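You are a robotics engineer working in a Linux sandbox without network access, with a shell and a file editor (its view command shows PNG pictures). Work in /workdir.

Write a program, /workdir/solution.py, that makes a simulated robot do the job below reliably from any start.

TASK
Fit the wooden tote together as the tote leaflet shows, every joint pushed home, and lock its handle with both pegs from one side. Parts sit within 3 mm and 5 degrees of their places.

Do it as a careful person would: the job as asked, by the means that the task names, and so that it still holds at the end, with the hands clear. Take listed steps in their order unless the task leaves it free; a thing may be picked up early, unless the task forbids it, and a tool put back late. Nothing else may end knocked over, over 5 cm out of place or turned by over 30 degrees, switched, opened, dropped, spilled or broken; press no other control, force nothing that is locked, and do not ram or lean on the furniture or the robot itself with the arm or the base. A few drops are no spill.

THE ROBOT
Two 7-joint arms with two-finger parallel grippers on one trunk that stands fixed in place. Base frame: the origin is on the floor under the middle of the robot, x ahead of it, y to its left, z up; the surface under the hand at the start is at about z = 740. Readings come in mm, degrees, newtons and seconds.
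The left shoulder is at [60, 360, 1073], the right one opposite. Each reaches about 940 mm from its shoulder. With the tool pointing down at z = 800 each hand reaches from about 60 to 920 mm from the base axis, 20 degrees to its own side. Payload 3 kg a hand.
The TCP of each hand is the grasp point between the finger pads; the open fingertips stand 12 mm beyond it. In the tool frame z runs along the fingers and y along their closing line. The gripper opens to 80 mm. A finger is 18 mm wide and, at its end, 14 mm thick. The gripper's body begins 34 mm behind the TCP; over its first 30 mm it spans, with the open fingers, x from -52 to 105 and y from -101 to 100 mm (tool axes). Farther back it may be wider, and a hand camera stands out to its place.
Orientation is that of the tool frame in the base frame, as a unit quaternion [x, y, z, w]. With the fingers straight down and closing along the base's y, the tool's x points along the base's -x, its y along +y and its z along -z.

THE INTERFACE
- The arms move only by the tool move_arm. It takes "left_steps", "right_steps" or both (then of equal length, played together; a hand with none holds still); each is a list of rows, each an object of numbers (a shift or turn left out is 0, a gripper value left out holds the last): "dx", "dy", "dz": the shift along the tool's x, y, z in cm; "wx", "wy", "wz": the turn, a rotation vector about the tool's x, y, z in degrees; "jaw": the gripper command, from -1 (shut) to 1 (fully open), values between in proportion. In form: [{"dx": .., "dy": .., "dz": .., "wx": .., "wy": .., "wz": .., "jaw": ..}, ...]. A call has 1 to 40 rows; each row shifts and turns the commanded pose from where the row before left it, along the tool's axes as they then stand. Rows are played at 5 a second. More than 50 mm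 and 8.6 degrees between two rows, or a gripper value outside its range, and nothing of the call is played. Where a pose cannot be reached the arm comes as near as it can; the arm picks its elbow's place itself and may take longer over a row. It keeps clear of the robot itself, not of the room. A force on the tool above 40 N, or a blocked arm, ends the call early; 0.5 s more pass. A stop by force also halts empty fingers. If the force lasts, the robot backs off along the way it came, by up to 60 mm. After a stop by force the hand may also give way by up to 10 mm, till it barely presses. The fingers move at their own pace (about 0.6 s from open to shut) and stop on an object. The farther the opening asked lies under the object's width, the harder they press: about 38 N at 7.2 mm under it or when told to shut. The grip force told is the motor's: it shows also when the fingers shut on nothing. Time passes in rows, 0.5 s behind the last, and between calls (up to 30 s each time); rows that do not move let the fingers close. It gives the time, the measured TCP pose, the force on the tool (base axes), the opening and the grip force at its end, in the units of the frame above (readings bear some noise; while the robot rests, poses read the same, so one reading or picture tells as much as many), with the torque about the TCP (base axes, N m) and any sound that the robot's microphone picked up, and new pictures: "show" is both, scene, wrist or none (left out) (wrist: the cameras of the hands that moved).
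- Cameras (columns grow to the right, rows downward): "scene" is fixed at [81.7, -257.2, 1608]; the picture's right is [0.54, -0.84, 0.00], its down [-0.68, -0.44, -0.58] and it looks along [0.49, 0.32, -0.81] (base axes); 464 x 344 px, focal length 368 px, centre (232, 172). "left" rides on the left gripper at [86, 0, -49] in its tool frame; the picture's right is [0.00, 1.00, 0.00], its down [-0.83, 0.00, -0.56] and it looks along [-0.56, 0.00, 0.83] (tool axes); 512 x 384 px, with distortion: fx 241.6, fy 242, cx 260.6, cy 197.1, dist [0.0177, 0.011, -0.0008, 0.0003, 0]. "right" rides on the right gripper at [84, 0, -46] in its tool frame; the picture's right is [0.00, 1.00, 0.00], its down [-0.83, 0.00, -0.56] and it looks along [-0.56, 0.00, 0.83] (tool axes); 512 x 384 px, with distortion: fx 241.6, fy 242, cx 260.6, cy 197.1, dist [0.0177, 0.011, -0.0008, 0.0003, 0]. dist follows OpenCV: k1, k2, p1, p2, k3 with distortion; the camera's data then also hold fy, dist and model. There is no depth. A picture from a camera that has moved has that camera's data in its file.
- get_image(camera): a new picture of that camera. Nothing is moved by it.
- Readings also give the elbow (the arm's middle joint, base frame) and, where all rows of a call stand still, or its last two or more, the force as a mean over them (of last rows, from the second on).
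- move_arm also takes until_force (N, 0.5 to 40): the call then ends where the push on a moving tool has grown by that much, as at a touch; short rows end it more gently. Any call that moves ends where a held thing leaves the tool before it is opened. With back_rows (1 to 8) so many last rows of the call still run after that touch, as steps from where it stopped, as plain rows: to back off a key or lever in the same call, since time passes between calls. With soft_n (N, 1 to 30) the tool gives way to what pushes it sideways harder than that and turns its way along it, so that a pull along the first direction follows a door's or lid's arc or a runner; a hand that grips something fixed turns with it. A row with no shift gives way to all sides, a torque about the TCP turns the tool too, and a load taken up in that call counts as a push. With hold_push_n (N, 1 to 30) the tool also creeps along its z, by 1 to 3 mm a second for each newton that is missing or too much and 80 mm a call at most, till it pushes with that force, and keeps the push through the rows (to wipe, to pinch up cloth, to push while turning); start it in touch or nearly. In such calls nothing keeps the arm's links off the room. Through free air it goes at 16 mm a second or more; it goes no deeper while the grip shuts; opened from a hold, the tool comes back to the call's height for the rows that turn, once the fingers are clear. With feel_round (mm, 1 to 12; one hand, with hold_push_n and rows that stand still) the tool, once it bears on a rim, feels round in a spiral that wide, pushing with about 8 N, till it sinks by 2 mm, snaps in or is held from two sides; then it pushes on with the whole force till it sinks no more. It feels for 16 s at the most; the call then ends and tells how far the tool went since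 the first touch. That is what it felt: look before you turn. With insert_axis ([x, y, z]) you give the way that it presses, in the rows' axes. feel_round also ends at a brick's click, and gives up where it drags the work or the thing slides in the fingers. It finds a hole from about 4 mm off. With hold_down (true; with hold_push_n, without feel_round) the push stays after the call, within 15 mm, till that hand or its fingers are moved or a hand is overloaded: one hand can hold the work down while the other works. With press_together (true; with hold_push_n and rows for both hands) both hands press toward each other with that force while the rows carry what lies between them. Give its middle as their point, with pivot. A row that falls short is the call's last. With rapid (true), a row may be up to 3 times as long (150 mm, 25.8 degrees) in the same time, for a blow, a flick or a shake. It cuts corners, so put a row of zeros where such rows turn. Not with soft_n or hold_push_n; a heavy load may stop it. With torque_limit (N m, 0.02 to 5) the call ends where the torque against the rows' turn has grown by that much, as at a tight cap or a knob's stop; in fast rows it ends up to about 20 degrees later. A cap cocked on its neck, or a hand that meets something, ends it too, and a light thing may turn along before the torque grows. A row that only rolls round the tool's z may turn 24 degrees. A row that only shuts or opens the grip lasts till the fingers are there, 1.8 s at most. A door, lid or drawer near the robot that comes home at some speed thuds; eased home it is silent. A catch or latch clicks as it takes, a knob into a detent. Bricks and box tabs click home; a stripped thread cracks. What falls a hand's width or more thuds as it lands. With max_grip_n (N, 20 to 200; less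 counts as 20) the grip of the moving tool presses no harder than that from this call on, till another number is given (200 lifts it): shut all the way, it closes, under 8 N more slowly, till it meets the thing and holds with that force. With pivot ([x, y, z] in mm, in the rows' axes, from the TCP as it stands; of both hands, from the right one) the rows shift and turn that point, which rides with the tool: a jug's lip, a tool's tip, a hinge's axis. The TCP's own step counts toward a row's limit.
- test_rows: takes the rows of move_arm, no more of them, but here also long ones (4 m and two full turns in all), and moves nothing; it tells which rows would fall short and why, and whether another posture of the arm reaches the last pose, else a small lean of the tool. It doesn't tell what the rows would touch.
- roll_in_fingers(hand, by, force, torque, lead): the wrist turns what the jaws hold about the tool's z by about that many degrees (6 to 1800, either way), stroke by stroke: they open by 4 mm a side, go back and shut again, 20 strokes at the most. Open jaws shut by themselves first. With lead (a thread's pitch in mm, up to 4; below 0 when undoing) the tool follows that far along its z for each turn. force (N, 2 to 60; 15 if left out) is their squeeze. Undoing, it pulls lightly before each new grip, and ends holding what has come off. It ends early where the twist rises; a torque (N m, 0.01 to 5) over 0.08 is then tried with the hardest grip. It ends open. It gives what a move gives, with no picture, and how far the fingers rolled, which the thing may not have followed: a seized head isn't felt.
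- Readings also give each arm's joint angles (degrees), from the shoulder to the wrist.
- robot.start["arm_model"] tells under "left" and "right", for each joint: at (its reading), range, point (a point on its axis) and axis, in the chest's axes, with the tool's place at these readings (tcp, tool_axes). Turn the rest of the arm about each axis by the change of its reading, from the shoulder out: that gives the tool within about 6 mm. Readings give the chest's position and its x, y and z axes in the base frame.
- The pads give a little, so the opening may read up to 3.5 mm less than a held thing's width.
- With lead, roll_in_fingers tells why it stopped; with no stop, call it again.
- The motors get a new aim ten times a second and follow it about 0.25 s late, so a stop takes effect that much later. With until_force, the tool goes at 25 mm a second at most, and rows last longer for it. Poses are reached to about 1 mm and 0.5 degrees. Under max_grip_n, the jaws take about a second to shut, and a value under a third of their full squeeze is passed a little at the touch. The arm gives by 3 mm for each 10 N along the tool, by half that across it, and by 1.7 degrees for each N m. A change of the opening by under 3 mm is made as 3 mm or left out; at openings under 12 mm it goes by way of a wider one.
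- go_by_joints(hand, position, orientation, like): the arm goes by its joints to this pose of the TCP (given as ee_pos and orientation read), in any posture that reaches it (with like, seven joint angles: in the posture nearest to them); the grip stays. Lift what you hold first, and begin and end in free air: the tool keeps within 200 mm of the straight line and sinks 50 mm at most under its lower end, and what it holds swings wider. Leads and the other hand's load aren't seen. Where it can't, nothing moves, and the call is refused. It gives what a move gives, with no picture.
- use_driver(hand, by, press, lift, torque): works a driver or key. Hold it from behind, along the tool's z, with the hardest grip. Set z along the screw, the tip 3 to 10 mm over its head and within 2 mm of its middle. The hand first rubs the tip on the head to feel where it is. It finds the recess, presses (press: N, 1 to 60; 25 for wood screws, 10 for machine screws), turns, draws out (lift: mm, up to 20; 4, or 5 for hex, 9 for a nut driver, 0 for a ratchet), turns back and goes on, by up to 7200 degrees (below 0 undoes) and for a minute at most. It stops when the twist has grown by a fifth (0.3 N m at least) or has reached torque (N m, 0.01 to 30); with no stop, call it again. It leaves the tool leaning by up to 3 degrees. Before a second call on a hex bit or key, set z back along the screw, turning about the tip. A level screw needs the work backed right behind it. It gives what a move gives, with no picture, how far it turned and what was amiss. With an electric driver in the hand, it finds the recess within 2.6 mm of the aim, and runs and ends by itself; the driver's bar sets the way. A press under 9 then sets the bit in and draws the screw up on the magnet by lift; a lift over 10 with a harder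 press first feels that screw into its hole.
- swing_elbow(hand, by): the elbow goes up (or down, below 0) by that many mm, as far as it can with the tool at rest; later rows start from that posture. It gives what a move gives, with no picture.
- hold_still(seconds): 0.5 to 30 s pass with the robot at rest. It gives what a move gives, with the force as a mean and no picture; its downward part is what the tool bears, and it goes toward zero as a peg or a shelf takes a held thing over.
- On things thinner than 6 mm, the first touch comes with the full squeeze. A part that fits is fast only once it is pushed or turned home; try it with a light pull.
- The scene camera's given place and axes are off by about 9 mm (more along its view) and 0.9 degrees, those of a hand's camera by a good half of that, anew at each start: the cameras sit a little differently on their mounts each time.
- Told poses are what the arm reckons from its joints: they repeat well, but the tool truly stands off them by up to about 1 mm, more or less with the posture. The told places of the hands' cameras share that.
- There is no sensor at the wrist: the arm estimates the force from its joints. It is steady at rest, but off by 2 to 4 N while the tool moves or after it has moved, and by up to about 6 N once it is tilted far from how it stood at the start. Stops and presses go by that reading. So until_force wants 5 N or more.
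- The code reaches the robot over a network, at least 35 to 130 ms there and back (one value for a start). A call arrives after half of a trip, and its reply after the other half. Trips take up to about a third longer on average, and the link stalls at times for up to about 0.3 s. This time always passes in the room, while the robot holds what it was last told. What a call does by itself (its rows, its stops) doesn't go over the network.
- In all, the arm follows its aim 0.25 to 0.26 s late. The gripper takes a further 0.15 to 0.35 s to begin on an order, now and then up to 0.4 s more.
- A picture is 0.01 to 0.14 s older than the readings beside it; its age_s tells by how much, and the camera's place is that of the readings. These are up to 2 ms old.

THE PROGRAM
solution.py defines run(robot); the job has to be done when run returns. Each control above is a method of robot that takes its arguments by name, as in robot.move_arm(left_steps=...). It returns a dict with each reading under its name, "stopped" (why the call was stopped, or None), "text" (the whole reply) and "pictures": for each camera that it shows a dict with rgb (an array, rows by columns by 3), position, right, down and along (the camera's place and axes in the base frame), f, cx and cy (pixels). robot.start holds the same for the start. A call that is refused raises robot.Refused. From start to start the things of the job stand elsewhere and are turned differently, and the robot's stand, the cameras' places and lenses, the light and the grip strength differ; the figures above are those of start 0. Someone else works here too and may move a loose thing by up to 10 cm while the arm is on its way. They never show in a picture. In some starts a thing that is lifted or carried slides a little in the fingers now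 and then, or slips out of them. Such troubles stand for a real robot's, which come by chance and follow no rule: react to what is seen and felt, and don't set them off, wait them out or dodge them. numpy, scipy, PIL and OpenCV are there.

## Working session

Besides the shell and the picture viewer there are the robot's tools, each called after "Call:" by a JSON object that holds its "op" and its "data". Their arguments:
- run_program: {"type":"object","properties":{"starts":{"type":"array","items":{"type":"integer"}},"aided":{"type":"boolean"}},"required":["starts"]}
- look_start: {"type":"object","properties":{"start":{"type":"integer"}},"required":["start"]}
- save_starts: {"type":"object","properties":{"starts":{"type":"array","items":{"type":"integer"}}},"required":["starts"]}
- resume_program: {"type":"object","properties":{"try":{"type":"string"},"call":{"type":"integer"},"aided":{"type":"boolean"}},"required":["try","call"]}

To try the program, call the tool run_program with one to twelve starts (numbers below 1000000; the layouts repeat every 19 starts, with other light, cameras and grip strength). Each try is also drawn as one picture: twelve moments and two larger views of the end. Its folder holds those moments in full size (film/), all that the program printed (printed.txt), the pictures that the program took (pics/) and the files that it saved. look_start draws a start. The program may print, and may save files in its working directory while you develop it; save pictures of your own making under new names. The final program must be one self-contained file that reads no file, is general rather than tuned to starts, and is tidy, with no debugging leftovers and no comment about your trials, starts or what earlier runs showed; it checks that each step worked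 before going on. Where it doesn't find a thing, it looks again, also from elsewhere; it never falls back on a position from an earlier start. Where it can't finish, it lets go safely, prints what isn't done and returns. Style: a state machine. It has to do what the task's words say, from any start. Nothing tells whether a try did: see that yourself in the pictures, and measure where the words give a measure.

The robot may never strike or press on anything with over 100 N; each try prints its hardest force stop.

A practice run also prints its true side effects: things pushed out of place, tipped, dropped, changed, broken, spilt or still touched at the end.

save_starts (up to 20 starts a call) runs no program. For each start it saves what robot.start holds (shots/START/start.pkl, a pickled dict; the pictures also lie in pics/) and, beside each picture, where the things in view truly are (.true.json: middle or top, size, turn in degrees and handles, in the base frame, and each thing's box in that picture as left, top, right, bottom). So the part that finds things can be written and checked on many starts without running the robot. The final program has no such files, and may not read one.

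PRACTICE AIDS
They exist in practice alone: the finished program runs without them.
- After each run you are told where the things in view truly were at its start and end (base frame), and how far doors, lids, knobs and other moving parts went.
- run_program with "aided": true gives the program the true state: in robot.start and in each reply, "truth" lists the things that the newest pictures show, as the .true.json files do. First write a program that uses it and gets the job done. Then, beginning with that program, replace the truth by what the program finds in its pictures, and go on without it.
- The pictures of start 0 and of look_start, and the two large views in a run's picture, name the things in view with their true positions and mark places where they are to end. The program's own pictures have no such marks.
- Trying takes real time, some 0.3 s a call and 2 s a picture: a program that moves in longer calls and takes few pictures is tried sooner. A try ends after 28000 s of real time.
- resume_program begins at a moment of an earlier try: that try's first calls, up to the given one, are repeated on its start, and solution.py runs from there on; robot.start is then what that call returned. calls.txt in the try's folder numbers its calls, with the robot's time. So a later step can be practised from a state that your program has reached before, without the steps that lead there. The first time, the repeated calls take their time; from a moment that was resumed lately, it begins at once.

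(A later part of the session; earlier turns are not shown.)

```bash
cd /workdir && wc -l src/* && ls runs | tail -15 && cat src/50_job.py
```

```text
    85 src/00_head.py
   147 src/10_shapes.py
   251 src/20_fit.py
   175 src/25_spot.py
   174 src/30_arm.py
   434 src/40_plan.py
   798 src/50_job.py
  2064 total
050_start105
050_start106
050_start107
051_start108
051_start109
051_start110
051_start111
051_start112
051_start113
051_start114
051_start115
051_start116
051_start117
051_start118
051_start119
# ---------------------------------------------------------------- moving about

COMFORT = 10.0      # the cost up to which a move is easy enough
PARKED = {"left": shift(260, 400, 1340) @ DOWN, "right": shift(360, -420, 1150) @ DOWN}


class Mover:
    """Takes the hands from place to place over the table."""

    def __init__(self, robot):
        self.arms = [Arm(robot, hand) for hand in HANDS]
        self.room = Room([thing for group in kit() for thing in group])

    def other(self, arm):
        return self.arms[1 - self.arms.index(arm)]

    def outline(self, arm, tool):
        """Points on the hand and its load with the tool at that pose."""
        points = hand_shape(round(arm.gap)).points
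        if arm.load:
            points = np.vstack([points, apply(arm.load.pose, arm.load.shape.points)])
        return apply(tool, points)

    def raised(self, arm, tool, joints, least):
        """A pose above the given one from which the arm can swing over everything, drawn in by least or more, and its joints."""
        rise = max(0, TALLEST + 45 - self.outline(arm, tool)[:, 2].min())
        inward = unit((arm.chain.points[0] - tool[:3, 3]) * (1, 1, 0))
        for pull in range(least, 260, 15):
            pose = shift(*(pull * inward + rise * Z)) @ tool
            found = arm.chain.solve(pose, joints, joints[2])
            if found is not None and found[3] > 45:
                return pose, found
        raise Trouble("there is no room to lift the hand")

    def swing_room(self, arm, first, last):
        """Least distance of the hand and its load from the wall, the leaflets and the other arm on a way by the joints."""
        other = self.other(arm).chain.skeleton(self.other(arm).joints)
        return min(min(self.room.free(self.outline(arm, arm.chain.forward(joints)[0])), gap_between(arm.chain.skeleton(joints), other))
                   for joints in np.linspace(first, last, 16))

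    def swing_over(self, arm, target, joints):
        """Lift the hand and swing it to above the target."""
        here, posture = arm.aim, arm.joints
        if joints is None:
            raise Trouble("that place is out of reach")
        for pull in (0, 60, 120, 180):
            (start, first), (over, last) = self.raised(arm, here, posture, pull), self.raised(arm, target, joints, pull)
            if self.swing_room(arm, first, last) < 12:
                continue
            if apart(start, arm.aim)[0] > 10 and not arm.path(by_the_top(arm.aim, start), 30):
                raise Trouble("the hand was stopped as it rose")
            if arm.swing(over, last):
                return
        raise Trouble("the arm found no way over")

    def come_down(self, arm, target):
        if not arm.path(by_the_top(arm.aim, target), 30):
            raise Trouble("the hand was stopped as it came down")

    def travel(self, arm, target, joints):
        self.swing_over(arm, target, joints)
        self.come_down(arm, target)

    def go(self, arm, target):
        self.travel(arm, target, self.room.posture(arm, [target])[1])

    def park(self, arm):
        if not parked(arm):
            self.go(arm, PARKED[arm.hand])

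    def glance(self, arm, tool):
        """A list of the picture from that pose; it is empty if the arm can't get there."""
        try:
            self.go(arm, tool)
        except Trouble:
            return []
        return [arm.look()]

    def scan(self, sights):
        """Pictures of the table from these sights."""
        views = []
        for arm in self.arms:
            self.park(self.other(arm))
            for target, *way in sights[arm.hand]:
                views += self.glance(arm, gaze(arm, (*target, TABLE), *way))
        return views

    def peek(self, target):
        """Close pictures of a place from up to three sides."""
        sights, views = [], []
        for arm, bearing, slope in itertools.product(self.arms, range(0, 360, 30), (52, 72)):
            tool = gaze(arm, target, 270, bearing, slope)
            if not arm.load and tool[0, 3] > 330 and self.room.hand_room(tool, 80) >= AMPLE:
                sights.append((self.room.posture(arm, [tool])[0], arm, tool))
        sights = [sight for sight in sights if sight[0] < COMFORT]
        while sights and len(views) < 3:
            _, arm, tool = min(sights, key=lambda sight: sight[0] + 2 * (bool(views) and sight[1] is not views[-1].arm))
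            self.park(self.other(arm))
            views += self.glance(arm, tool)
            sights = [sight for sight in sights if (sight[2] @ sight[1].mount)[:3, 2] @ (tool @ arm.mount)[:3, 2] < 0.8]
        return views


def parked(arm):
    return apart(arm.aim, PARKED[arm.hand])[0] < 20


def by_the_top(start, end):
    """A way between two poses that goes sideways at the height of the higher one."""
    low, high = sorted((start, end), key=lambda pose: pose[2, 3])
    corner = shift(z=high[2, 3] - low[2, 3]) @ low
    return [corner, end] if apart(corner, high)[0] > 40 and apart(corner, low)[0] > 5 else [end]


# ---------------------------------------------------------------- the job

SIGHTS = [      # what each camera looks at, in a first and a second round: target, distance, bearing, slope
    {"left": [((690, 200), 430, 0, 66), ((660, 500), 430, 45, 60), ((660, 60), 400, -65, 60)],
     "right": [((720, -80), 430, 0, 66), ((640, 160), 400, 70, 60), ((640, -160), 400, -35, 64)]},
    {"left": [((520, 400), 380, 10, 75), ((480, 180), 380, -40, 72), ((720, 330), 360, -15, 55)],
     "right": [((520, -180), 380, -10, 75), ((500, 60), 380, 45, 72), ((740, -40), 360, 30, 55)]},
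]
PATIENCE = 10       # how many troubles the job may meet before it is given up
STIFFNESS = 2.1     # of the arm, N/mm
HOLD, PUSH, CATCH = 28, 7, 4.8      # N: to hold the tote down, to push a peg home, and what tells that it has caught

# how far a thing may be from where it is expected, in mm and degrees
ON_TABLE = np.array([15, 15, 0.5, 0.1, 0.1, 8])
ON_STAND = np.array([5, 5, 2, 2, 3, 4])
ADRIFT = np.array([8, 8, 8, 8, 6, 6])
NUDGED = np.array([5, 5, 1, 0.3, 0.3, 3])
IN_HAND = np.array([4, 0.5, 4, 0.1, 4, 0.3])
LID_IN_HAND = np.array([4, 0.5, 4, 0.5, 4, 3])
COCKED = np.array([4, 1.5, 4, 3, 4, 3])
IN_JOINT = np.array([2, 2, 5, 1, 2, 1])
IN_HOLE = np.array([5, 0.5, 0.5, 0, 1, 1])

# offsets along and across a joint that are tried in turn where a part lands on an edge
ACROSS = [(0, 0), (0, 0.6), (0, -0.6), (0.4, 0), (0, 1.2), (0, -1.2), (1.2, 0), (-1.2, 0), (1.2, 0.6), (-1.2, -0.6),
          (1.2, -0.6), (-1.2, 0.6), (0, 1.8), (0, -1.8)]
ALONG = [(0, 0), (0.8, 0), (-0.8, 0), (0, 0.4), (0, -0.4), (1.6, 0), (-1.6, 0), (0.8, 0.4), (-0.8, -0.4), (2.4, 0), (-2.4, 0)]
AROUND = [(0, 0), *[radius * np.array([np.sin(angle), np.cos(angle)]) for radius, count in ((0.9, 5), (1.8, 9))
                    for angle in np.arange(count) * 4 * np.pi / count]]
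PROBES = np.array([(0, 0), (-1, 0), (1, 0), (0, 1), (0, -1), (-2, 0), (2, 0), (-1, 1), (1, -1), (-1, -1), (1, 1), (-3, 0), (3, 0)]) * (1.6, 1.2)
LAP = [(56, 6, ACROSS), (28, -6, ALONG)]    # first into the slots, a little to one end; then along them till the notches meet
STAGES = {      # where edges meet on the way in: distance from home, shift along the joint before it, offsets to try
    "end": [(17, 0, ACROSS)], "side": LAP, "divider": LAP, "lid": [(6, 0, AROUND)], "handle": [],
}
FORKING = [     # the handle's way into its forks; see tipped()
    [(-3.5, -3.5, -3.5, -4, -4, 0), (-3.5, -3.5, -3.5, -4, -8, 22), (-3.5, -3.5, -3.5, 4.5, -5, 22)],
    [(-3.5, 0, -3.5, 4.5, -5, 22)], [(2.5, 0, -3.5, 4.5, -5, 22)], [(2.5, 0.3, -3.5, 4.5, 4.5, 22)], [(2.5, 1, 1, 4.5, 4.5, 22)],
    [(2, 3, 3, 4.5, 4.5, 10), (1.5, 4, 4, 5, 5, 4), (1.5, 4.2, 4.2, 7, 7, 0)], [(0, 0, 0, 7, 7, 0)], [(0, 0, 0, 12, 12, 0)]]


def tipped(lead, side, along, across1, across2, depth1, depth2, roll):
    """The handle's pose off its seat, rolled so that its lower edge on that side hangs lowest.

    The edge stands across toward that side, and depth deep, in the leading fork (1) and in the other (2).
    """
    edge = shift(0, 9 * side, -15)
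    middle = shift(lead * along, side * (across1 + across2) / 2, TRAVEL["handle"] - (depth1 + depth2) / 2)
    skew = twist(np.array([0, 0, 0, 0, depth1 - depth2, side * (across1 - across2)]) * lead / 200)
    return middle @ edge @ skew @ turn(X, -side * roll) @ inv(edge)


class Job(Mover):
    """The state machine.  Each state is a method that returns the next state."""

    def __init__(self, robot):
        super().__init__(robot)
        self.start_views = [arm.view(robot.start) for arm in self.arms]
        self.tote = self.room.things[:1]        # the floor and what is fitted on it
        self.arm, self.part = self.arms[0], None
        self.surveyed = self.seat = self.short = self.origin = self.way = self.meeting = self.goal = self.idle = None
        self.presses = self.drags = self.troubles = 0

    def run(self, state):
        while state and self.troubles < PATIENCE + 4:
            snapshot(self, state)
            try:
                state = state()
            except (Trouble, self.arm.robot.Refused) as trouble:
                log("Trouble:", trouble)
                print(f"Trouble: {trouble}.")
                self.troubles += 1
                state = self.recover
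        if self.loose():
            print("Not fitted: " + ", ".join(part.kind for part in self.loose()) + ".")

    def home(self):
        """Where the part in work is to go."""
        return self.tote[0].pose @ self.seat

    def loose(self):
        return [thing for kind in ORDER for thing in self.room.things if thing.kind == kind and thing not in self.tote]

    def touching(self, thing):
        """The other things that this one rests on or bears."""
        return [other for other in self.room.things if other is not thing and other.holder is None
                and clearance(thing.shape, thing.pose, [other]) < 2]

    # ------------------------------------------------------------ finding the things

    def find(self, things, plan, arms=()):
        """Fit things that stand together where they were, or else where the views show them clearly better."""
        body, others = Body(things, ON_TABLE, footing(things[0].pose)), [thing for thing in self.room.things if thing not in things]
        fit(plan.views, [body], others, COARSE)
        polish(plan.views, body, others)
        frame, match = body.frame, body.match
        if match < 0.78:
            about = [Thing(thing.kind, shift(z=TABLE) @ seat) for thing, seat in zip(things, body.seats)]
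            spots = [(score - 0.3 * (clearance(things[0].shape, place @ about[0].pose, others) < -4), place) for score, place in plan.spot(about, 6)]
            spots.sort(key=lambda spot: -spot[0])
            places = [place @ shift(z=TABLE) for score, place in spots[:3] if score > spots[0][0] - 0.25]
            if arms:
                body.first = places[0]
                body.put(places[0])
                fit(plan.views, [body], others, WIDE, arms)
            if body.match < 0.78:
                polish(plan.views, best_fit(plan.views, body, places, others, len(places), WIDE), others)
            if body.match < match + 0.1:
                body.put(frame)
                body.match = match
        log("  find", things[0].kind, told(body), check(things[0]))
        return body

    def survey(self):
        """Find the kit as it is laid out, and how the cameras sit on the hands."""
        views, groups, self.start_views = self.start_views, kit(), []
        for sights in SIGHTS:
            views = views + self.scan(sights)
            plan, bodies, self.room.things = Plan(views), [], []
            for group in groups:
                bodies.append(self.find(group, plan, () if bodies else self.arms))
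                self.room.things += group
            fit(views, bodies, (), COARSE, self.arms)
            for body in bodies:
                polish(views, body, self.room.things)
            fit(views, bodies, (), FINE[2:], self.arms)
            log("survey", [round(b.match, 2) for b in bodies], [untwist(inv(a.told_mount) @ a.mount)[:3] for a in self.arms])
            if min(body.match for body in bodies) > 0.66:
                break
        else:
            raise Trouble("not all of the kit is found")
        self.room.measure(plan)
        self.tote, self.surveyed = self.room.things[:1], (views, self.room.copy())
        return self.arrange

    def refit(self, views, part, hands=()):
        """Fit a loose part where it was, or a little way along its slot.  It gives the match."""
        others = [*self.room.things, *hands]
        if (level := lying(part)) is not None:
            body = best_fit(views, Body([part], ON_TABLE), [level], others)
            polish(views, body, others)
        else:
            frames = [part.pose @ shift(x) @ turn(Y, pitch) for x in range(-24, 25, 2) for pitch in (-3, 0, 3)]
            body = best_fit(views, Body([part], ADRIFT if part.holder else ON_STAND), [part.pose] if part.kind == "peg" else frames, others)
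        log("  see", part.kind, views[-1].id, told(body), check(part))
        return body.match

    def search(self):
        """Look over the whole table and find every thing anew.  The tote and one of the parts that come next are needed."""
        views = []
        for sights in SIGHTS:
            views += (fresh := self.scan(sights))
            for view in fresh:
                if view.arm.load:
                    self.in_hand(view)
            plan, parts = Plan(views), sorted(self.loose(), key=lambda part: part is not self.part)
            tote = self.find(self.tote, plan)
            for stand in self.room.things:
                if stand.shape.paint == "blue":
                    self.find([stand, *[part for part in self.touching(stand) if part in parts]], plan)
            missing = [part for part in parts if not (part.holder or self.locate(part, views))]
            if tote.match > 0.55 and all(part.kind != self.loose()[0].kind for part in missing):
                return self.choose if len(self.tote) > 1 else self.arrange
        raise Trouble(f"the {missing[0].kind if missing else 'tote'} is not found")

    def locate(self, part, views):
        """Find a loose part about where it was, or else look closely wherever its paint has turned up.  True if it is found."""
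        pose, middle = part.pose, part.shape.bounds.mean(0)
        if part is not self.part and self.refit(views, part) > 0.7:
            return True
        steps = np.random.default_rng(0).normal(size=(24, 6)) * (8, 6, 3, 0.12, 0.12, 0.08)
< truncated lines 309-524 >
...e IN_HAND, part.pose @ self.arm.grip.tool)
        frame, (x, _, z, _, pivot, _) = body.frame, untwist(body.frame)
        body.first = flat = twist(np.array([x, 0, z, 0, pivot, 0]))
        fit([view], [body], others, COARSE)
        if body.match < 0.75:
            down = view.tool[2, :3] * (-1, 0, -1)
            slides = [shift(*down * slide + y * Y) @ flat @ turn(Y, pivot) for slide in range(0, 26, 2) for y in (-1, 0, 1) for pivot in np.arange(-30, 31, 1.5)]
            better_fit([view], body, slides, others, 4, FINE)
        if body.match < 0.7:
            tips = [start @ turn(X, a) @ turn(Z, b) for start in (frame, body.frame) for a, b in itertools.product(range(-8, 9, 2), repeat=2)]
            body.play = COCKED
            better_fit([view], body, tips, others, 6)
        body.first = np.eye(4)
        log("  in hand", view.id, told(body), self.arm.gap)
        if body.match < (0.42 if lid else 0.62):
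            part.pose = before
        elif part.kind == "peg":
            part.pose = part.pose @ turn(X, np.degrees(np.arctan(part.pose[1, 2] / part.pose[1, 1])))

    # ------------------------------------------------------------ lining a part up

    def level_tote(self):
        """The tote as a body to be fitted, set level on the table."""
        tote = Body(self.tote, NUDGED)
        tote.first = footing(self.tote[0].pose) @ shift(z=18)
        tote.put(tote.first)
        return tote

    def sight(self, views, tote):
        """Take one more picture, and find both the held part and the tote."""
        views.append(self.arm.look())
        self.in_hand(views[-1])
        self.find_tote(views, tote)

    def find_tote(self, views, tote):
        """Fit the tote where it was, or else as it may have been nudged."""
        before = tote.frame
        fit(views, [tote], self.room.things, COARSE)
        if tote.match < 0.75:
            nudges = [before @ shift(x, y) @ turn(Z, yaw) for x, y in itertools.product(range(-10, 11, 2), repeat=2) for yaw in range(-4, 5)]
            best_fit(views[-1:], tote, [tote.frame, *nudges], self.room.things, 4)
        log("  tote", told(tote), check(self.tote[0]))
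        if tote.match < 0.58:
            raise Trouble("the tote is not where it was")

    def find_fork(self, view):
        """An end board has some play, so a peg's hole is placed by the top of its own fork."""
        seat = footing(self.home()) @ shift(z=18 + self.seat[2, 3])
        fork = Body([Thing("fork top", seat)], np.array([2, 1.5, 0.1, 0.05, 0.05, 0.3]))
        frames = [seat @ shift(x, y) for x, y in itertools.product(np.arange(-4, 4.1, 0.25), repeat=2)]
        best_fit([view], fork, frames, [Thing("peg", self.part.place())], 6, FINE[2:])
        log("  fork", view.id, told(fork))
        Body(self.tote, NUDGED).put((fork.frame if fork.match > 0.6 else seat) @ inv(self.seat))

    def tool_for(self, distance, up=0):
        """The tool's pose with the held part that far short of its seat."""
        return shift(z=up) @ short_of(self.part.kind, self.home(), distance) @ inv(self.part.pose)

    def near_side(self):
        """1 if the arm's shoulder lies on the positive side across the joint, else -1."""
        return np.sign(apply(inv(self.home()), self.arm.chain.points[0])[1])

    def overlook(self):
        """A pose above the seat from which the camera looks down on the nearer joint."""
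        kind = self.part.kind
        tool = self.tool_for(TRAVEL[kind] + (-14 if kind == "peg" else 5), 50)
        aside = 65 * self.near_side() * self.home()[:3, 1] if kind == "handle" else 0
        return shift(*unit(tool[:3, 0] * (1, 1, 0)) * (40 if kind in ("side", "handle") else 0) + aside) @ tool

    def bring(self):
        """Carry the part over its joint."""
        self.park(self.other(self.arm))
        _, joints = self.room.posture(self.arm, [self.tool_for(0), self.tool_for(TRAVEL[self.part.kind], 40)])
        self.travel(self.arm, self.overlook(), joints)
        return self.align

    def align(self):
        """Bring the part square before its joint, by sight."""
        arm, peg = self.arm, self.part.kind == "peg"
        views, tote, hover = [], self.level_tote(), TRAVEL[self.part.kind] + (8 if peg else 12)
        self.sight(views, tote)
        cost, self.short, _ = put_costs(self.room, self.part, inv(self.part.pose), arm.grip.width, self.home())[0]
        if cost > NO_WAY:
            raise Trouble(f"the {self.part.kind} has turned too far in the fingers")
        if peg:
            self.steady(inv(self.part.pose))
            self.find_fork(arm.look())
        if not (arm.path([self.tool_for(hover, 43), shift(z=2) @ self.tool_for(hover) @ turn(Z, 1.3)], 15) and arm.line(self.tool_for(hover))):
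            raise Trouble(f"the {self.part.kind} met something before its joint")
        for _ in range(2):
            if peg:
                self.in_hand(arm.look())
            else:
                self.sight(views, tote)
            miss = untwist(inv(arm.pose) @ self.tool_for(hover))
            log("  askew", miss * [1, 1, 1, 57, 57, 57])
            if np.degrees(np.linalg.norm(miss[3:])) < 0.3:
                break
            arm.settle(arm.aim @ twist(miss))
        for distance in (6, 3):
            arm.line(shift(*self.axes() @ ((0, 0, TRAVEL[self.part.kind] + distance) - self.tip())) @ arm.aim, 8)
        self.goal, self.idle = shift(*self.axes()[:, 2] * -self.tip()[2]) @ arm.aim @ self.part.pose, arm.rest()
        log("    from", self.tip())
        return self.pin if peg else self.insert

    def steady(self, tool):
        """Hold the tote down with the other hand, or the peg would shove it away."""
        arm, helper = self.arm, self.other(self.arm)
        _, touch, joints = plan_hold(self.room, helper, self.tote[0].pose, self.home(), stroke(arm, arm.joints, tool, self.home()))
        if touch is None:
            raise Trouble("the other hand can't hold the tote")
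        log("  hold", round(_, 1), show(touch))
        helper.jaws(0)
        self.travel(helper, shift(z=40) @ touch, joints)
        self.bear(helper, touch, HOLD)

    def let_up(self):
        """Take the other hand off the tote."""
        helper = self.other(self.arm)
        if not parked(helper):
            helper.line(shift(z=40) @ helper.aim, 8)
            self.park(helper)

    # ------------------------------------------------------------ putting a part in

    def axes(self):
        return self.home()[:3, :3] @ joint_axes(self.part.kind)

    def tip(self):
        """How far the leading edge of the held part stands from home, in the joint's axes."""
        lead = LEADS[self.part.kind]
        return (apply(self.arm.pose @ self.part.pose, lead) - apply(self.home(), lead)) @ self.axes()

    def advance(self, *stops, **options):
        """Aim the leading edge at these places in turn.  True if it got to the last one freely."""
        arm = self.arm
        arm.path([shift(*self.axes() @ stop) @ self.goal @ inv(self.part.pose) for stop in stops], 5, rest=2, **options)
        lag = self.tip()[2] - stops[-1][2] + self.resistance() / STIFFNESS
        log("    ", np.array(stops[-1]), self.tip(), ((arm.force - self.idle) @ self.axes()).round(1), round(lag, 1))
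        self.check_grip()
        return not arm.stopped and lag < 2.3

    def resistance(self):
        return (self.arm.force - self.idle) @ self.axes()[:, 2]

    def shifted(self):
        """Look how far the part has moved in the fingers; it is aimed by its new place from then on."""
        part, held = self.part, self.part.pose
        self.in_hand(self.arm.look())
        moved = np.abs(apply(inv(held) @ part.pose, part.shape.bounds) - part.shape.bounds).max()
        if moved < 0.7:
            part.pose = held
        return moved

    def insert(self):
        """Lower the part into its joint.  Where it lands on an edge, lift it a little and try beside that."""
        arm, kind, aside = self.arm, self.part.kind, np.zeros(2)
        if kind == "handle":
            seat = self.home()
            lead, side = np.sign(arm.pose[:3, 0] @ seat[:3, 0]), self.near_side()
            for way in FORKING:
                arm.path([seat @ tipped(lead, side, *stop) @ inv(seat) @ self.goal @ inv(self.part.pose) for stop in way], 4, rest=2)
                log("    roll", way[-1], self.tip(), ((arm.force - self.idle) @ self.axes()).round(1))
            if self.shifted() > 3.5:
                raise Trouble("the handle caught on a fork")
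        for catch, along, taps in STAGES[kind]:
            stops = [(*aside, catch + 4)] if catch < TRAVEL[kind] else []
            for aside in aside + (along, 0) + np.array(taps):
                if self.advance(*stops, (*aside, catch + 2), (*aside, catch - 3.7)) and (catch < 10 or self.advance((*aside, catch - 9))):
                    break
                stops = [(*aside, catch + 3)]
                self.advance(*stops)
                self.shifted()
            else:
                raise Trouble(f"the {kind} did not go in")
        if not self.advance((*aside, max(self.short, 2)), until_force=10) and self.tip()[2] > self.short + 6:
            raise Trouble(f"the {kind} stuck in its joint")
        if not self.short:
            self.advance((*aside, -8))
            self.advance((*aside, 0))
        return self.release

    def pin(self):
        """Push the peg through fork and handle.  If it catches early, draw it back and try beside that."""
        mouth = TRAVEL["peg"]
        for aside in PROBES:
            if (short := self.push_peg(aside)) < mouth - 28:
                self.advance((*aside, short - 1))
                return self.release
            self.advance((*aside, mouth + 5))
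            self.shifted()
        raise Trouble("the peg did not go in")

    def push_peg(self, aside):
        """Push the peg on in small steps till it sticks, and sway it where it meets the handle.  It gives how far it is from home."""
        mouth, sway, sways = TRAVEL["peg"], 0, [2.5, -2.5, 4.5, -4.5]
        distance = mouth + 3
        self.advance((*aside, distance + 2), (*aside, distance))
        while distance > -16:
            if self.resistance() < (CATCH if distance > 0 else PUSH):
                distance -= 2 if self.resistance() > 2 or not 4 < distance < mouth - 6 else 3.5
                sway *= distance > mouth - 30
            elif sways and mouth - 28 <= self.tip()[2] < mouth - 12:
                sway = sways.pop(0)
            else:
                return self.tip()[2]
            self.advance((aside[0], aside[1] + sway, distance))
        raise Trouble("the peg missed the fork")

    def release(self):
        arm = self.arm
        self.let_go()
        if self.part.kind == "peg":
            arm.line(shift(*8 * self.axes()[:, 2]) @ arm.aim, 8)
            self.let_up()
        arm.line(shift(z=70) @ arm.aim, 15)
        return self.check

    def check(self):
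        """Look whether the part is home."""
        part, kind, view = self.part, self.part.kind, self.arm.look()
        self.find_tote([view], self.level_tote())
        if kind == "peg":
            self.find_fork(view)
        part.pose = self.home()
        body = Body([part], IN_HOLE if kind == "peg" else IN_JOINT)
        fit([view], [body], self.room.things, COARSE)
        if body.match < 0.75 or kind == "peg":
            frames = [short_of(kind, self.home(), distance) @ turn(Y, pivot)
                      for distance in range(TRAVEL[kind] + 2) for pivot in ([0] if kind == "peg" else range(-12, 13, 2))]
            best_fit([view], body, frames, self.room.things, 4)
        short = shortfall(kind, part.pose, self.home())
        log("  seated", view.id, told(body), check(part), "short", round(short, 1), true_peg(self))
        if body.match < 0.55:
            part.pose = self.home()
            raise Trouble(f"the {kind} is not seen in its joint")
        if short < (0.7 if kind == "peg" else 2.5) + 0.4 * self.presses:
            part.pose = self.home()
            self.tote.append(part)
            self.room.failed.clear()
            return self.choose
        if self.presses >= 5:
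            raise Trouble(f"the {kind} does not go home")
        return self.press

    def press(self):
        """Push the part home with the shut fingers."""
        part, kind, seat = self.part, self.part.kind, self.home()
        self.presses += 1
        cost, *press = plan_press(self.room, {self.arm: 0, self.other(self.arm): 4}, part, [seat, part.pose])
        if not press:
            raise Trouble(f"there is no way to press the {kind} home")
        self.arm, tool, joints = press
        arm, start = self.arm, short_of(kind, seat, shortfall(kind, part.pose, seat) + 7) @ tool
        log("  press", arm.hand)
        self.park(self.other(arm))
        arm.jaws(0)
        self.travel(arm, shift(z=70) @ start, joints)
        if not (arm.line(shift(z=25) @ start) and arm.line(start, 8, until_force=10)):
            raise Trouble(f"the fingers met something at the {kind}")
        if kind == "peg":
            self.steady(tool)
        arm.line(short_of(kind, seat, -10) @ tool, 2 if kind == "peg" else 4, until_force=PUSH if kind == "peg" else 18)
        log("    pressed", apply(inv(seat) @ arm.pose @ inv(tool), np.zeros(3)), arm.force)
        arm.line(short_of(kind, arm.aim @ inv(tool), 8) @ tool, 8)
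        self.let_up()
        arm.line(shift(z=70) @ short_of(kind, seat, 10) @ tool, 15)
        return self.check

    # ------------------------------------------------------------ troubles and the end

    def recover(self):
        """Get the hands free of the work."""
        for arm in self.arms:
            arm.rest()
            if arm.load and arm.gap < arm.grip.width - 4:
                log("LOST", arm.load.kind, show(arm.pose), "from", show(self.origin))
                arm.load.pose, arm.load.holder, arm.load = self.origin, None, None
            if not (arm.load or parked(arm)) and arm.grip and 3 < arm.gap < arm.grip.opening - 3:
                arm.jaws(arm.grip.opening)
        arm, part = self.arm, self.arm.load
        self.room.failed[arm.grip] += bool(part)
        if part and self.meeting is None and in_joint(part.kind, part.place(), self.home(), 15):
            arm.line(shift(*self.axes()[:, 2] * (TRAVEL[part.kind] + 20 - shortfall(part.kind, part.place(), self.home()))) @ arm.aim, 6)
        for arm in (self.other(self.arm), self.arm):
            if not parked(arm):
                arm.line(shift(*70 * way_out(arm.aim)) @ arm.aim, 10)
                self.park(arm)
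        return self.carry_on()

    def carry_on(self):
        """After a trouble: look at everything anew, or else give up."""
        if self.troubles < PATIENCE:
            return self.search if self.surveyed else self.survey
        return self.set_down if any(arm.load for arm in self.arms) else self.finish

    def finish(self):
        for arm in self.arms:
            self.park(arm)
```

```bash
cd /workdir && sed -n 300,530p src/50_job.py
```

```text
        body = best_fit(views, Body([part], ADRIFT), poses, self.room.things, len(poses))
        part.pose = righted(part.kind, part.pose)
        log("  hunt", part.kind, len(poses), views[0].id, told(body), show(part.pose), check(part))
        return body.match > enough

    # ------------------------------------------------------------ choosing what to do next

    def arrange(self):
        """Rehearse the job.  If some move is too cramped or too far, drag the floor to a better place first."""
        def worry(costs):
            return sum(max(cost - COMFORT, 0) for cost in costs.values())

        costs = rehearse(self.room, self.arms, np.zeros(3), ORDER)
        hard = [kind for kind in ORDER if costs[kind] > COMFORT]
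        log("rehearsal", {k: round(float(c), 1) for k, c in costs.items()})
        self.part, self.way, best = self.tote[0], None, (worry(costs) - 2, 0)
        for way in drag_ways(self.room, self.arms, self.part) if hard and self.drags < 3 else ():
            if best[0] == 0 and np.linalg.norm(way) > np.linalg.norm(self.way) + 1:
                break
            if worry(rehearse(self.room, self.arms, way, hard)) <= best[0]:
                costs = rehearse(self.room, self.arms, way, ORDER)
                if (rating := (worry(costs), sum(costs.values()) + np.linalg.norm(way) / 10)) < best:
                    self.way, best = way, rating
        return self.choose if self.way is None else self.drag

    def choose(self):
        """Take the next part in the leaflet's order, and plan its move."""
        if not self.loose():
            return self.finish
        kind, floor, self.presses = self.loose()[0].kind, self.tote[0].pose, 0
        for part, seat in itertools.product(self.loose(), open_seats(self.tote, kind)):
            if part.kind == kind and part.holder is None and in_joint(kind, part.pose, floor @ seat):
                self.part, self.seat = part, seat
                return self.press
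        steps = plan_step(self.room, self.arms, self.tote, kind)
        for self.part, seat, (cost, *move) in sorted(steps, key=lambda step: (step[0].holder is None, step[0] is not self.part)):
            if self.part.holder and self.room.failed[self.part.holder.grip] >= 2:
                return self.set_down
            if move:
                self.arm, self.arm.grip, seat, self.short = move
                self.seat, self.meeting = inv(floor) @ seat, None
                log("choose", kind, self.arm.hand, round(cost, 1), self.arm.grip.name, self.short)
                return self.bring if self.part.holder else self.fetch
            if state := self.make_way(seat):
                return state
        raise Trouble(f"there is no way to bring the {kind}")

    def make_way(self, seat):
        """The state that helps when no one grip both takes the part and puts it in: drag it, pass it on or put it down."""
        part = self.part
        for self.way in drag_ways(self.room, self.arms, part) if part.kind in ("lid", "handle") and lying(part) is not None else ():
            moved = self.room.copy()
            double = moved.things[self.room.things.index(part)]
            double.pose = shift(*self.way) @ part.pose
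            if plan_move(moved, dict.fromkeys(self.arms, 0), double, seat)[0] < COMFORT - 3:
                return self.drag
        cost, *relay = plan_relay(self.room, self.arms, part, [self.tote[0].pose @ free for free in open_seats(self.tote, part.kind)])
        if relay:
            self.arm, self.arm.grip, self.other(self.arm).grip, self.meeting = relay
            log("choose relay", part.kind, self.arm.hand, round(cost, 1), self.arm.grip.name, self.other(self.arm).grip.name, show(self.meeting))
            return self.pass_on if part.holder else self.fetch
        return self.set_down if part.holder else None

    def drag(self):
        """Bear on a thing with the shut fingers and slide it along the table."""
        thing, way = self.part, self.way
        self.drags += 1
        _, self.arm, tool, joints = plan_drag(self.room, self.arms, thing, way)
        arm = self.arm
        log("drag", thing.kind, arm.hand, way)
        self.park(self.other(arm))
        arm.jaws(0)
        self.travel(arm, shift(z=70) @ thing.pose @ tool, joints)
        if self.refit([arm.look()], thing) < 0.6:
            raise Trouble(f"the {thing.kind} is not where it was")
        self.bear(arm, thing.pose @ tool, 14 if thing.kind == "floor" else 5)
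        arm.line(shift(*way) @ arm.aim, 4, rest=2)
        log("  dragged", arm.force)
        arm.line(shift(z=75) @ arm.aim, 15)
        frames = [shift(*share * way) @ thing.pose @ turn(Z, yaw) for share in np.arange(0, 1.11, 0.05) for yaw in range(-6, 7, 2)]
        thing.pose = shift(*way) @ thing.pose
        body = best_fit([arm.look()], Body([thing], ON_TABLE), frames, self.room.things)
        log("  lies", told(body), check(thing))
        if body.match < 0.7:
            raise Trouble(f"the {thing.kind} did not follow the fingers")
        return self.arrange if thing.kind == "floor" else self.choose

    def bear(self, arm, touch, force):
        """Lower the fingers to where they should touch, and on till they press with that force."""
        if not (arm.line(shift(z=30) @ touch) and arm.line(shift(z=5) @ touch, 8, until_force=10)):
            raise Trouble("the fingers met something on their way down")
        idle = arm.rest()[2]
        for depth in np.arange(force / 6, force / STIFFNESS + 8, 1.5):
            arm.line(shift(z=-depth) @ touch, 4, rest=2)
            if arm.force[2] - idle > force:
                log("  bears", round(depth, 1), arm.force, idle)
                return
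        raise Trouble("the fingers found nothing to bear on")

    # ------------------------------------------------------------ taking a part

    def grasp(self, arm, far, hands=()):
        """Look at the part on the way down to it, and shut the fingers on it.  False if there turns out to be no room for that."""
        part, grip = self.part, arm.grip
        arm.jaws(grip.opening)
        way, before = grip.way(part.place(), 0, far), part.pose
        self.swing_over(arm, way[1], self.room.posture(arm, way)[1])
        views = [arm.look()]
        for distance in (far, 35):
            self.come_down(arm, *grip.way(part.place(), distance))
            views.append(arm.look())
            if self.refit(views, part, hands) < 0.6 or agreement(views[-1], part, [*self.room.things, *hands]) < 0.5:
                part.pose = before
                raise Trouble(f"the {part.kind} is not where it was")
        onset, back = grip.way(part.place(), 0, far)
        if min(self.room.hand_room(onset, grip.opening, [part]), clearance(hand_shape(grip.opening), onset, hands)) < 1:
            arm.line(back)
            self.room.failed[grip] += 1
            return False
        if arm.line(onset, 10, until_force=12):
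            arm.jaws(0)
            log("  gap", arm.gap, arm.force)
        if abs(arm.gap - grip.width) > 3:
            self.room.failed[grip] += 1
            raise Trouble(f"the fingers did not get round the {part.kind}")
        return True

    def fetch(self):
        """Grip the part and lift it."""
        arm, part, grip = self.arm, self.part, self.arm.grip
        self.park(self.other(arm))
        if not self.grasp(arm, 90):
            return self.choose
        self.origin, stands = part.pose, [thing for thing in self.touching(part) if thing.kind in ("long stand", "short stand")]
        part.pose, part.holder, arm.load = inv(grip.tool), arm, part
        if stands and 1.5 < slant(self.origin) < 25 and abs(self.origin[2, 1]) < 0.1:
            arm.line(levelled(part.shape, self.origin) @ grip.tool, 2)
        low = arm.aim
        if arm.line(shift(z=40) @ low, 10) and arm.line(shift(z=90) @ low):
            view = arm.look()
            self.in_hand(view)
            if all(self.stays(stand, view) for stand in stands):
                return self.bring if self.meeting is None else self.choose
        self.check_grip()
        arm.line(low, 10, until_force=8)
        self.let_go()
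        self.room.failed[grip] += 1
        raise Trouble(f"the {part.kind} did not come free")

    def stays(self, stand, view):
        """Whether a stand has stayed on the table, as far as the view tells."""
        body = Body([copy.copy(stand)], NUDGED)
        fit([view], [body], [thing for thing in self.room.things if thing is not stand], COARSE)
        log("  stand", told(body))
        return body.match > 0.45 or body.count < 80

    def let_go(self):
        arm, part = self.arm, self.part
        arm.jaws(arm.grip.width + 8)
        part.pose, part.holder, arm.load = part.place(), None, None

    def pass_on(self):
        """Hold the part out in the air and take it over with the other hand."""
        giver, taker, part = self.arm, self.other(self.arm), self.part
        self.park(taker)
        self.go(giver, self.meeting @ inv(part.pose))
        self.check_grip()
        if self.grasp(taker, 130, [Thing("hand", giver.pose, hand_shape(round(giver.gap)))]):
            giver.jaws(giver.grip.opening)
            part.pose, part.holder, taker.load, giver.load, self.arm = inv(taker.grip.tool), taker, part, None, taker
            giver.line(giver.aim @ shift(z=-120), 15)
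            self.park(giver)
            self.in_hand(taker.look())
        return self.choose

    def set_down(self):
        """Put the held part down on a free place on the table."""
        arm = self.arm = next(arm for arm in self.arms if arm.load)
        self.part = arm.load
        self.troubles += 1
        self.park(self.other(arm))
        _, tool, joints = plan_rest(self.room, arm)
        if tool is not None:
            self.travel(arm, shift(z=30) @ tool, joints)
        arm.line(shift(z=TABLE - 4 - self.outline(arm, arm.aim)[:, 2].min()) @ arm.aim, 4, until_force=6)
        self.let_go()
        arm.line(shift(*90 * way_out(arm.aim)) @ arm.aim, 10)
        return self.carry_on()

    def check_grip(self):
        if self.arm.gap < self.arm.grip.width - 4:
            raise Trouble(f"the {self.part.kind} slipped out of the fingers")

    def in_hand(self, view):
        """Find how the part lies between the pads: it can slide and pivot on them, and is seldom cocked out of their plane.

        If it is not seen well, it is taken to lie as before.
        """
        self.check_grip()
        part, others, lid = self.part, self.room.things, self.part.kind == "lid"
        before, body = part.pose, Body([part], LID_IN_HAND if lid else IN_HAND, part.pose @ self.arm.grip.tool)
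        frame, (x, _, z, _, pivot, _) = body.frame, untwist(body.frame)
        body.first = flat = twist(np.array([x, 0, z, 0, pivot, 0]))
        fit([view], [body], others, COARSE)
        if body.match < 0.75:
            down = view.tool[2, :3] * (-1, 0, -1)
            slides = [shift(*down * slide + y * Y) @ flat @ turn(Y, pivot) for slide in range(0, 26, 2) for y in (-1, 0, 1) for pivot in np.arange(-30, 31, 1.5)]
            better_fit([view], body, slides, others, 4, FINE)
        if body.match < 0.7:
            tips = [start @ turn(X, a) @ turn(Z, b) for start in (frame, body.frame) for a, b in itertools.product(range(-8, 9, 2), repeat=2)]
            body.play = COCKED
            better_fit([view], body, tips, others, 6)
        body.first = np.eye(4)
        log("  in hand", view.id, told(body), self.arm.gap)
        if body.match < (0.42 if lid else 0.62):
            part.pose = before
        elif part.kind == "peg":
            part.pose = part.pose @ turn(X, np.degrees(np.arctan(part.pose[1, 2] / part.pose[1, 1])))

    # ------------------------------------------------------------ lining a part up

    def level_tote(self):
        """The tote as a body to be fitted, set level on the table."""
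        tote = Body(self.tote, NUDGED)
        tote.first = footing(self.tote[0].pose) @ shift(z=18)
        tote.put(tote.first)
        return tote

    def sight(self, views, tote):
        """Take one more picture, and find both the held part and the tote."""
        views.append(self.arm.look())
```

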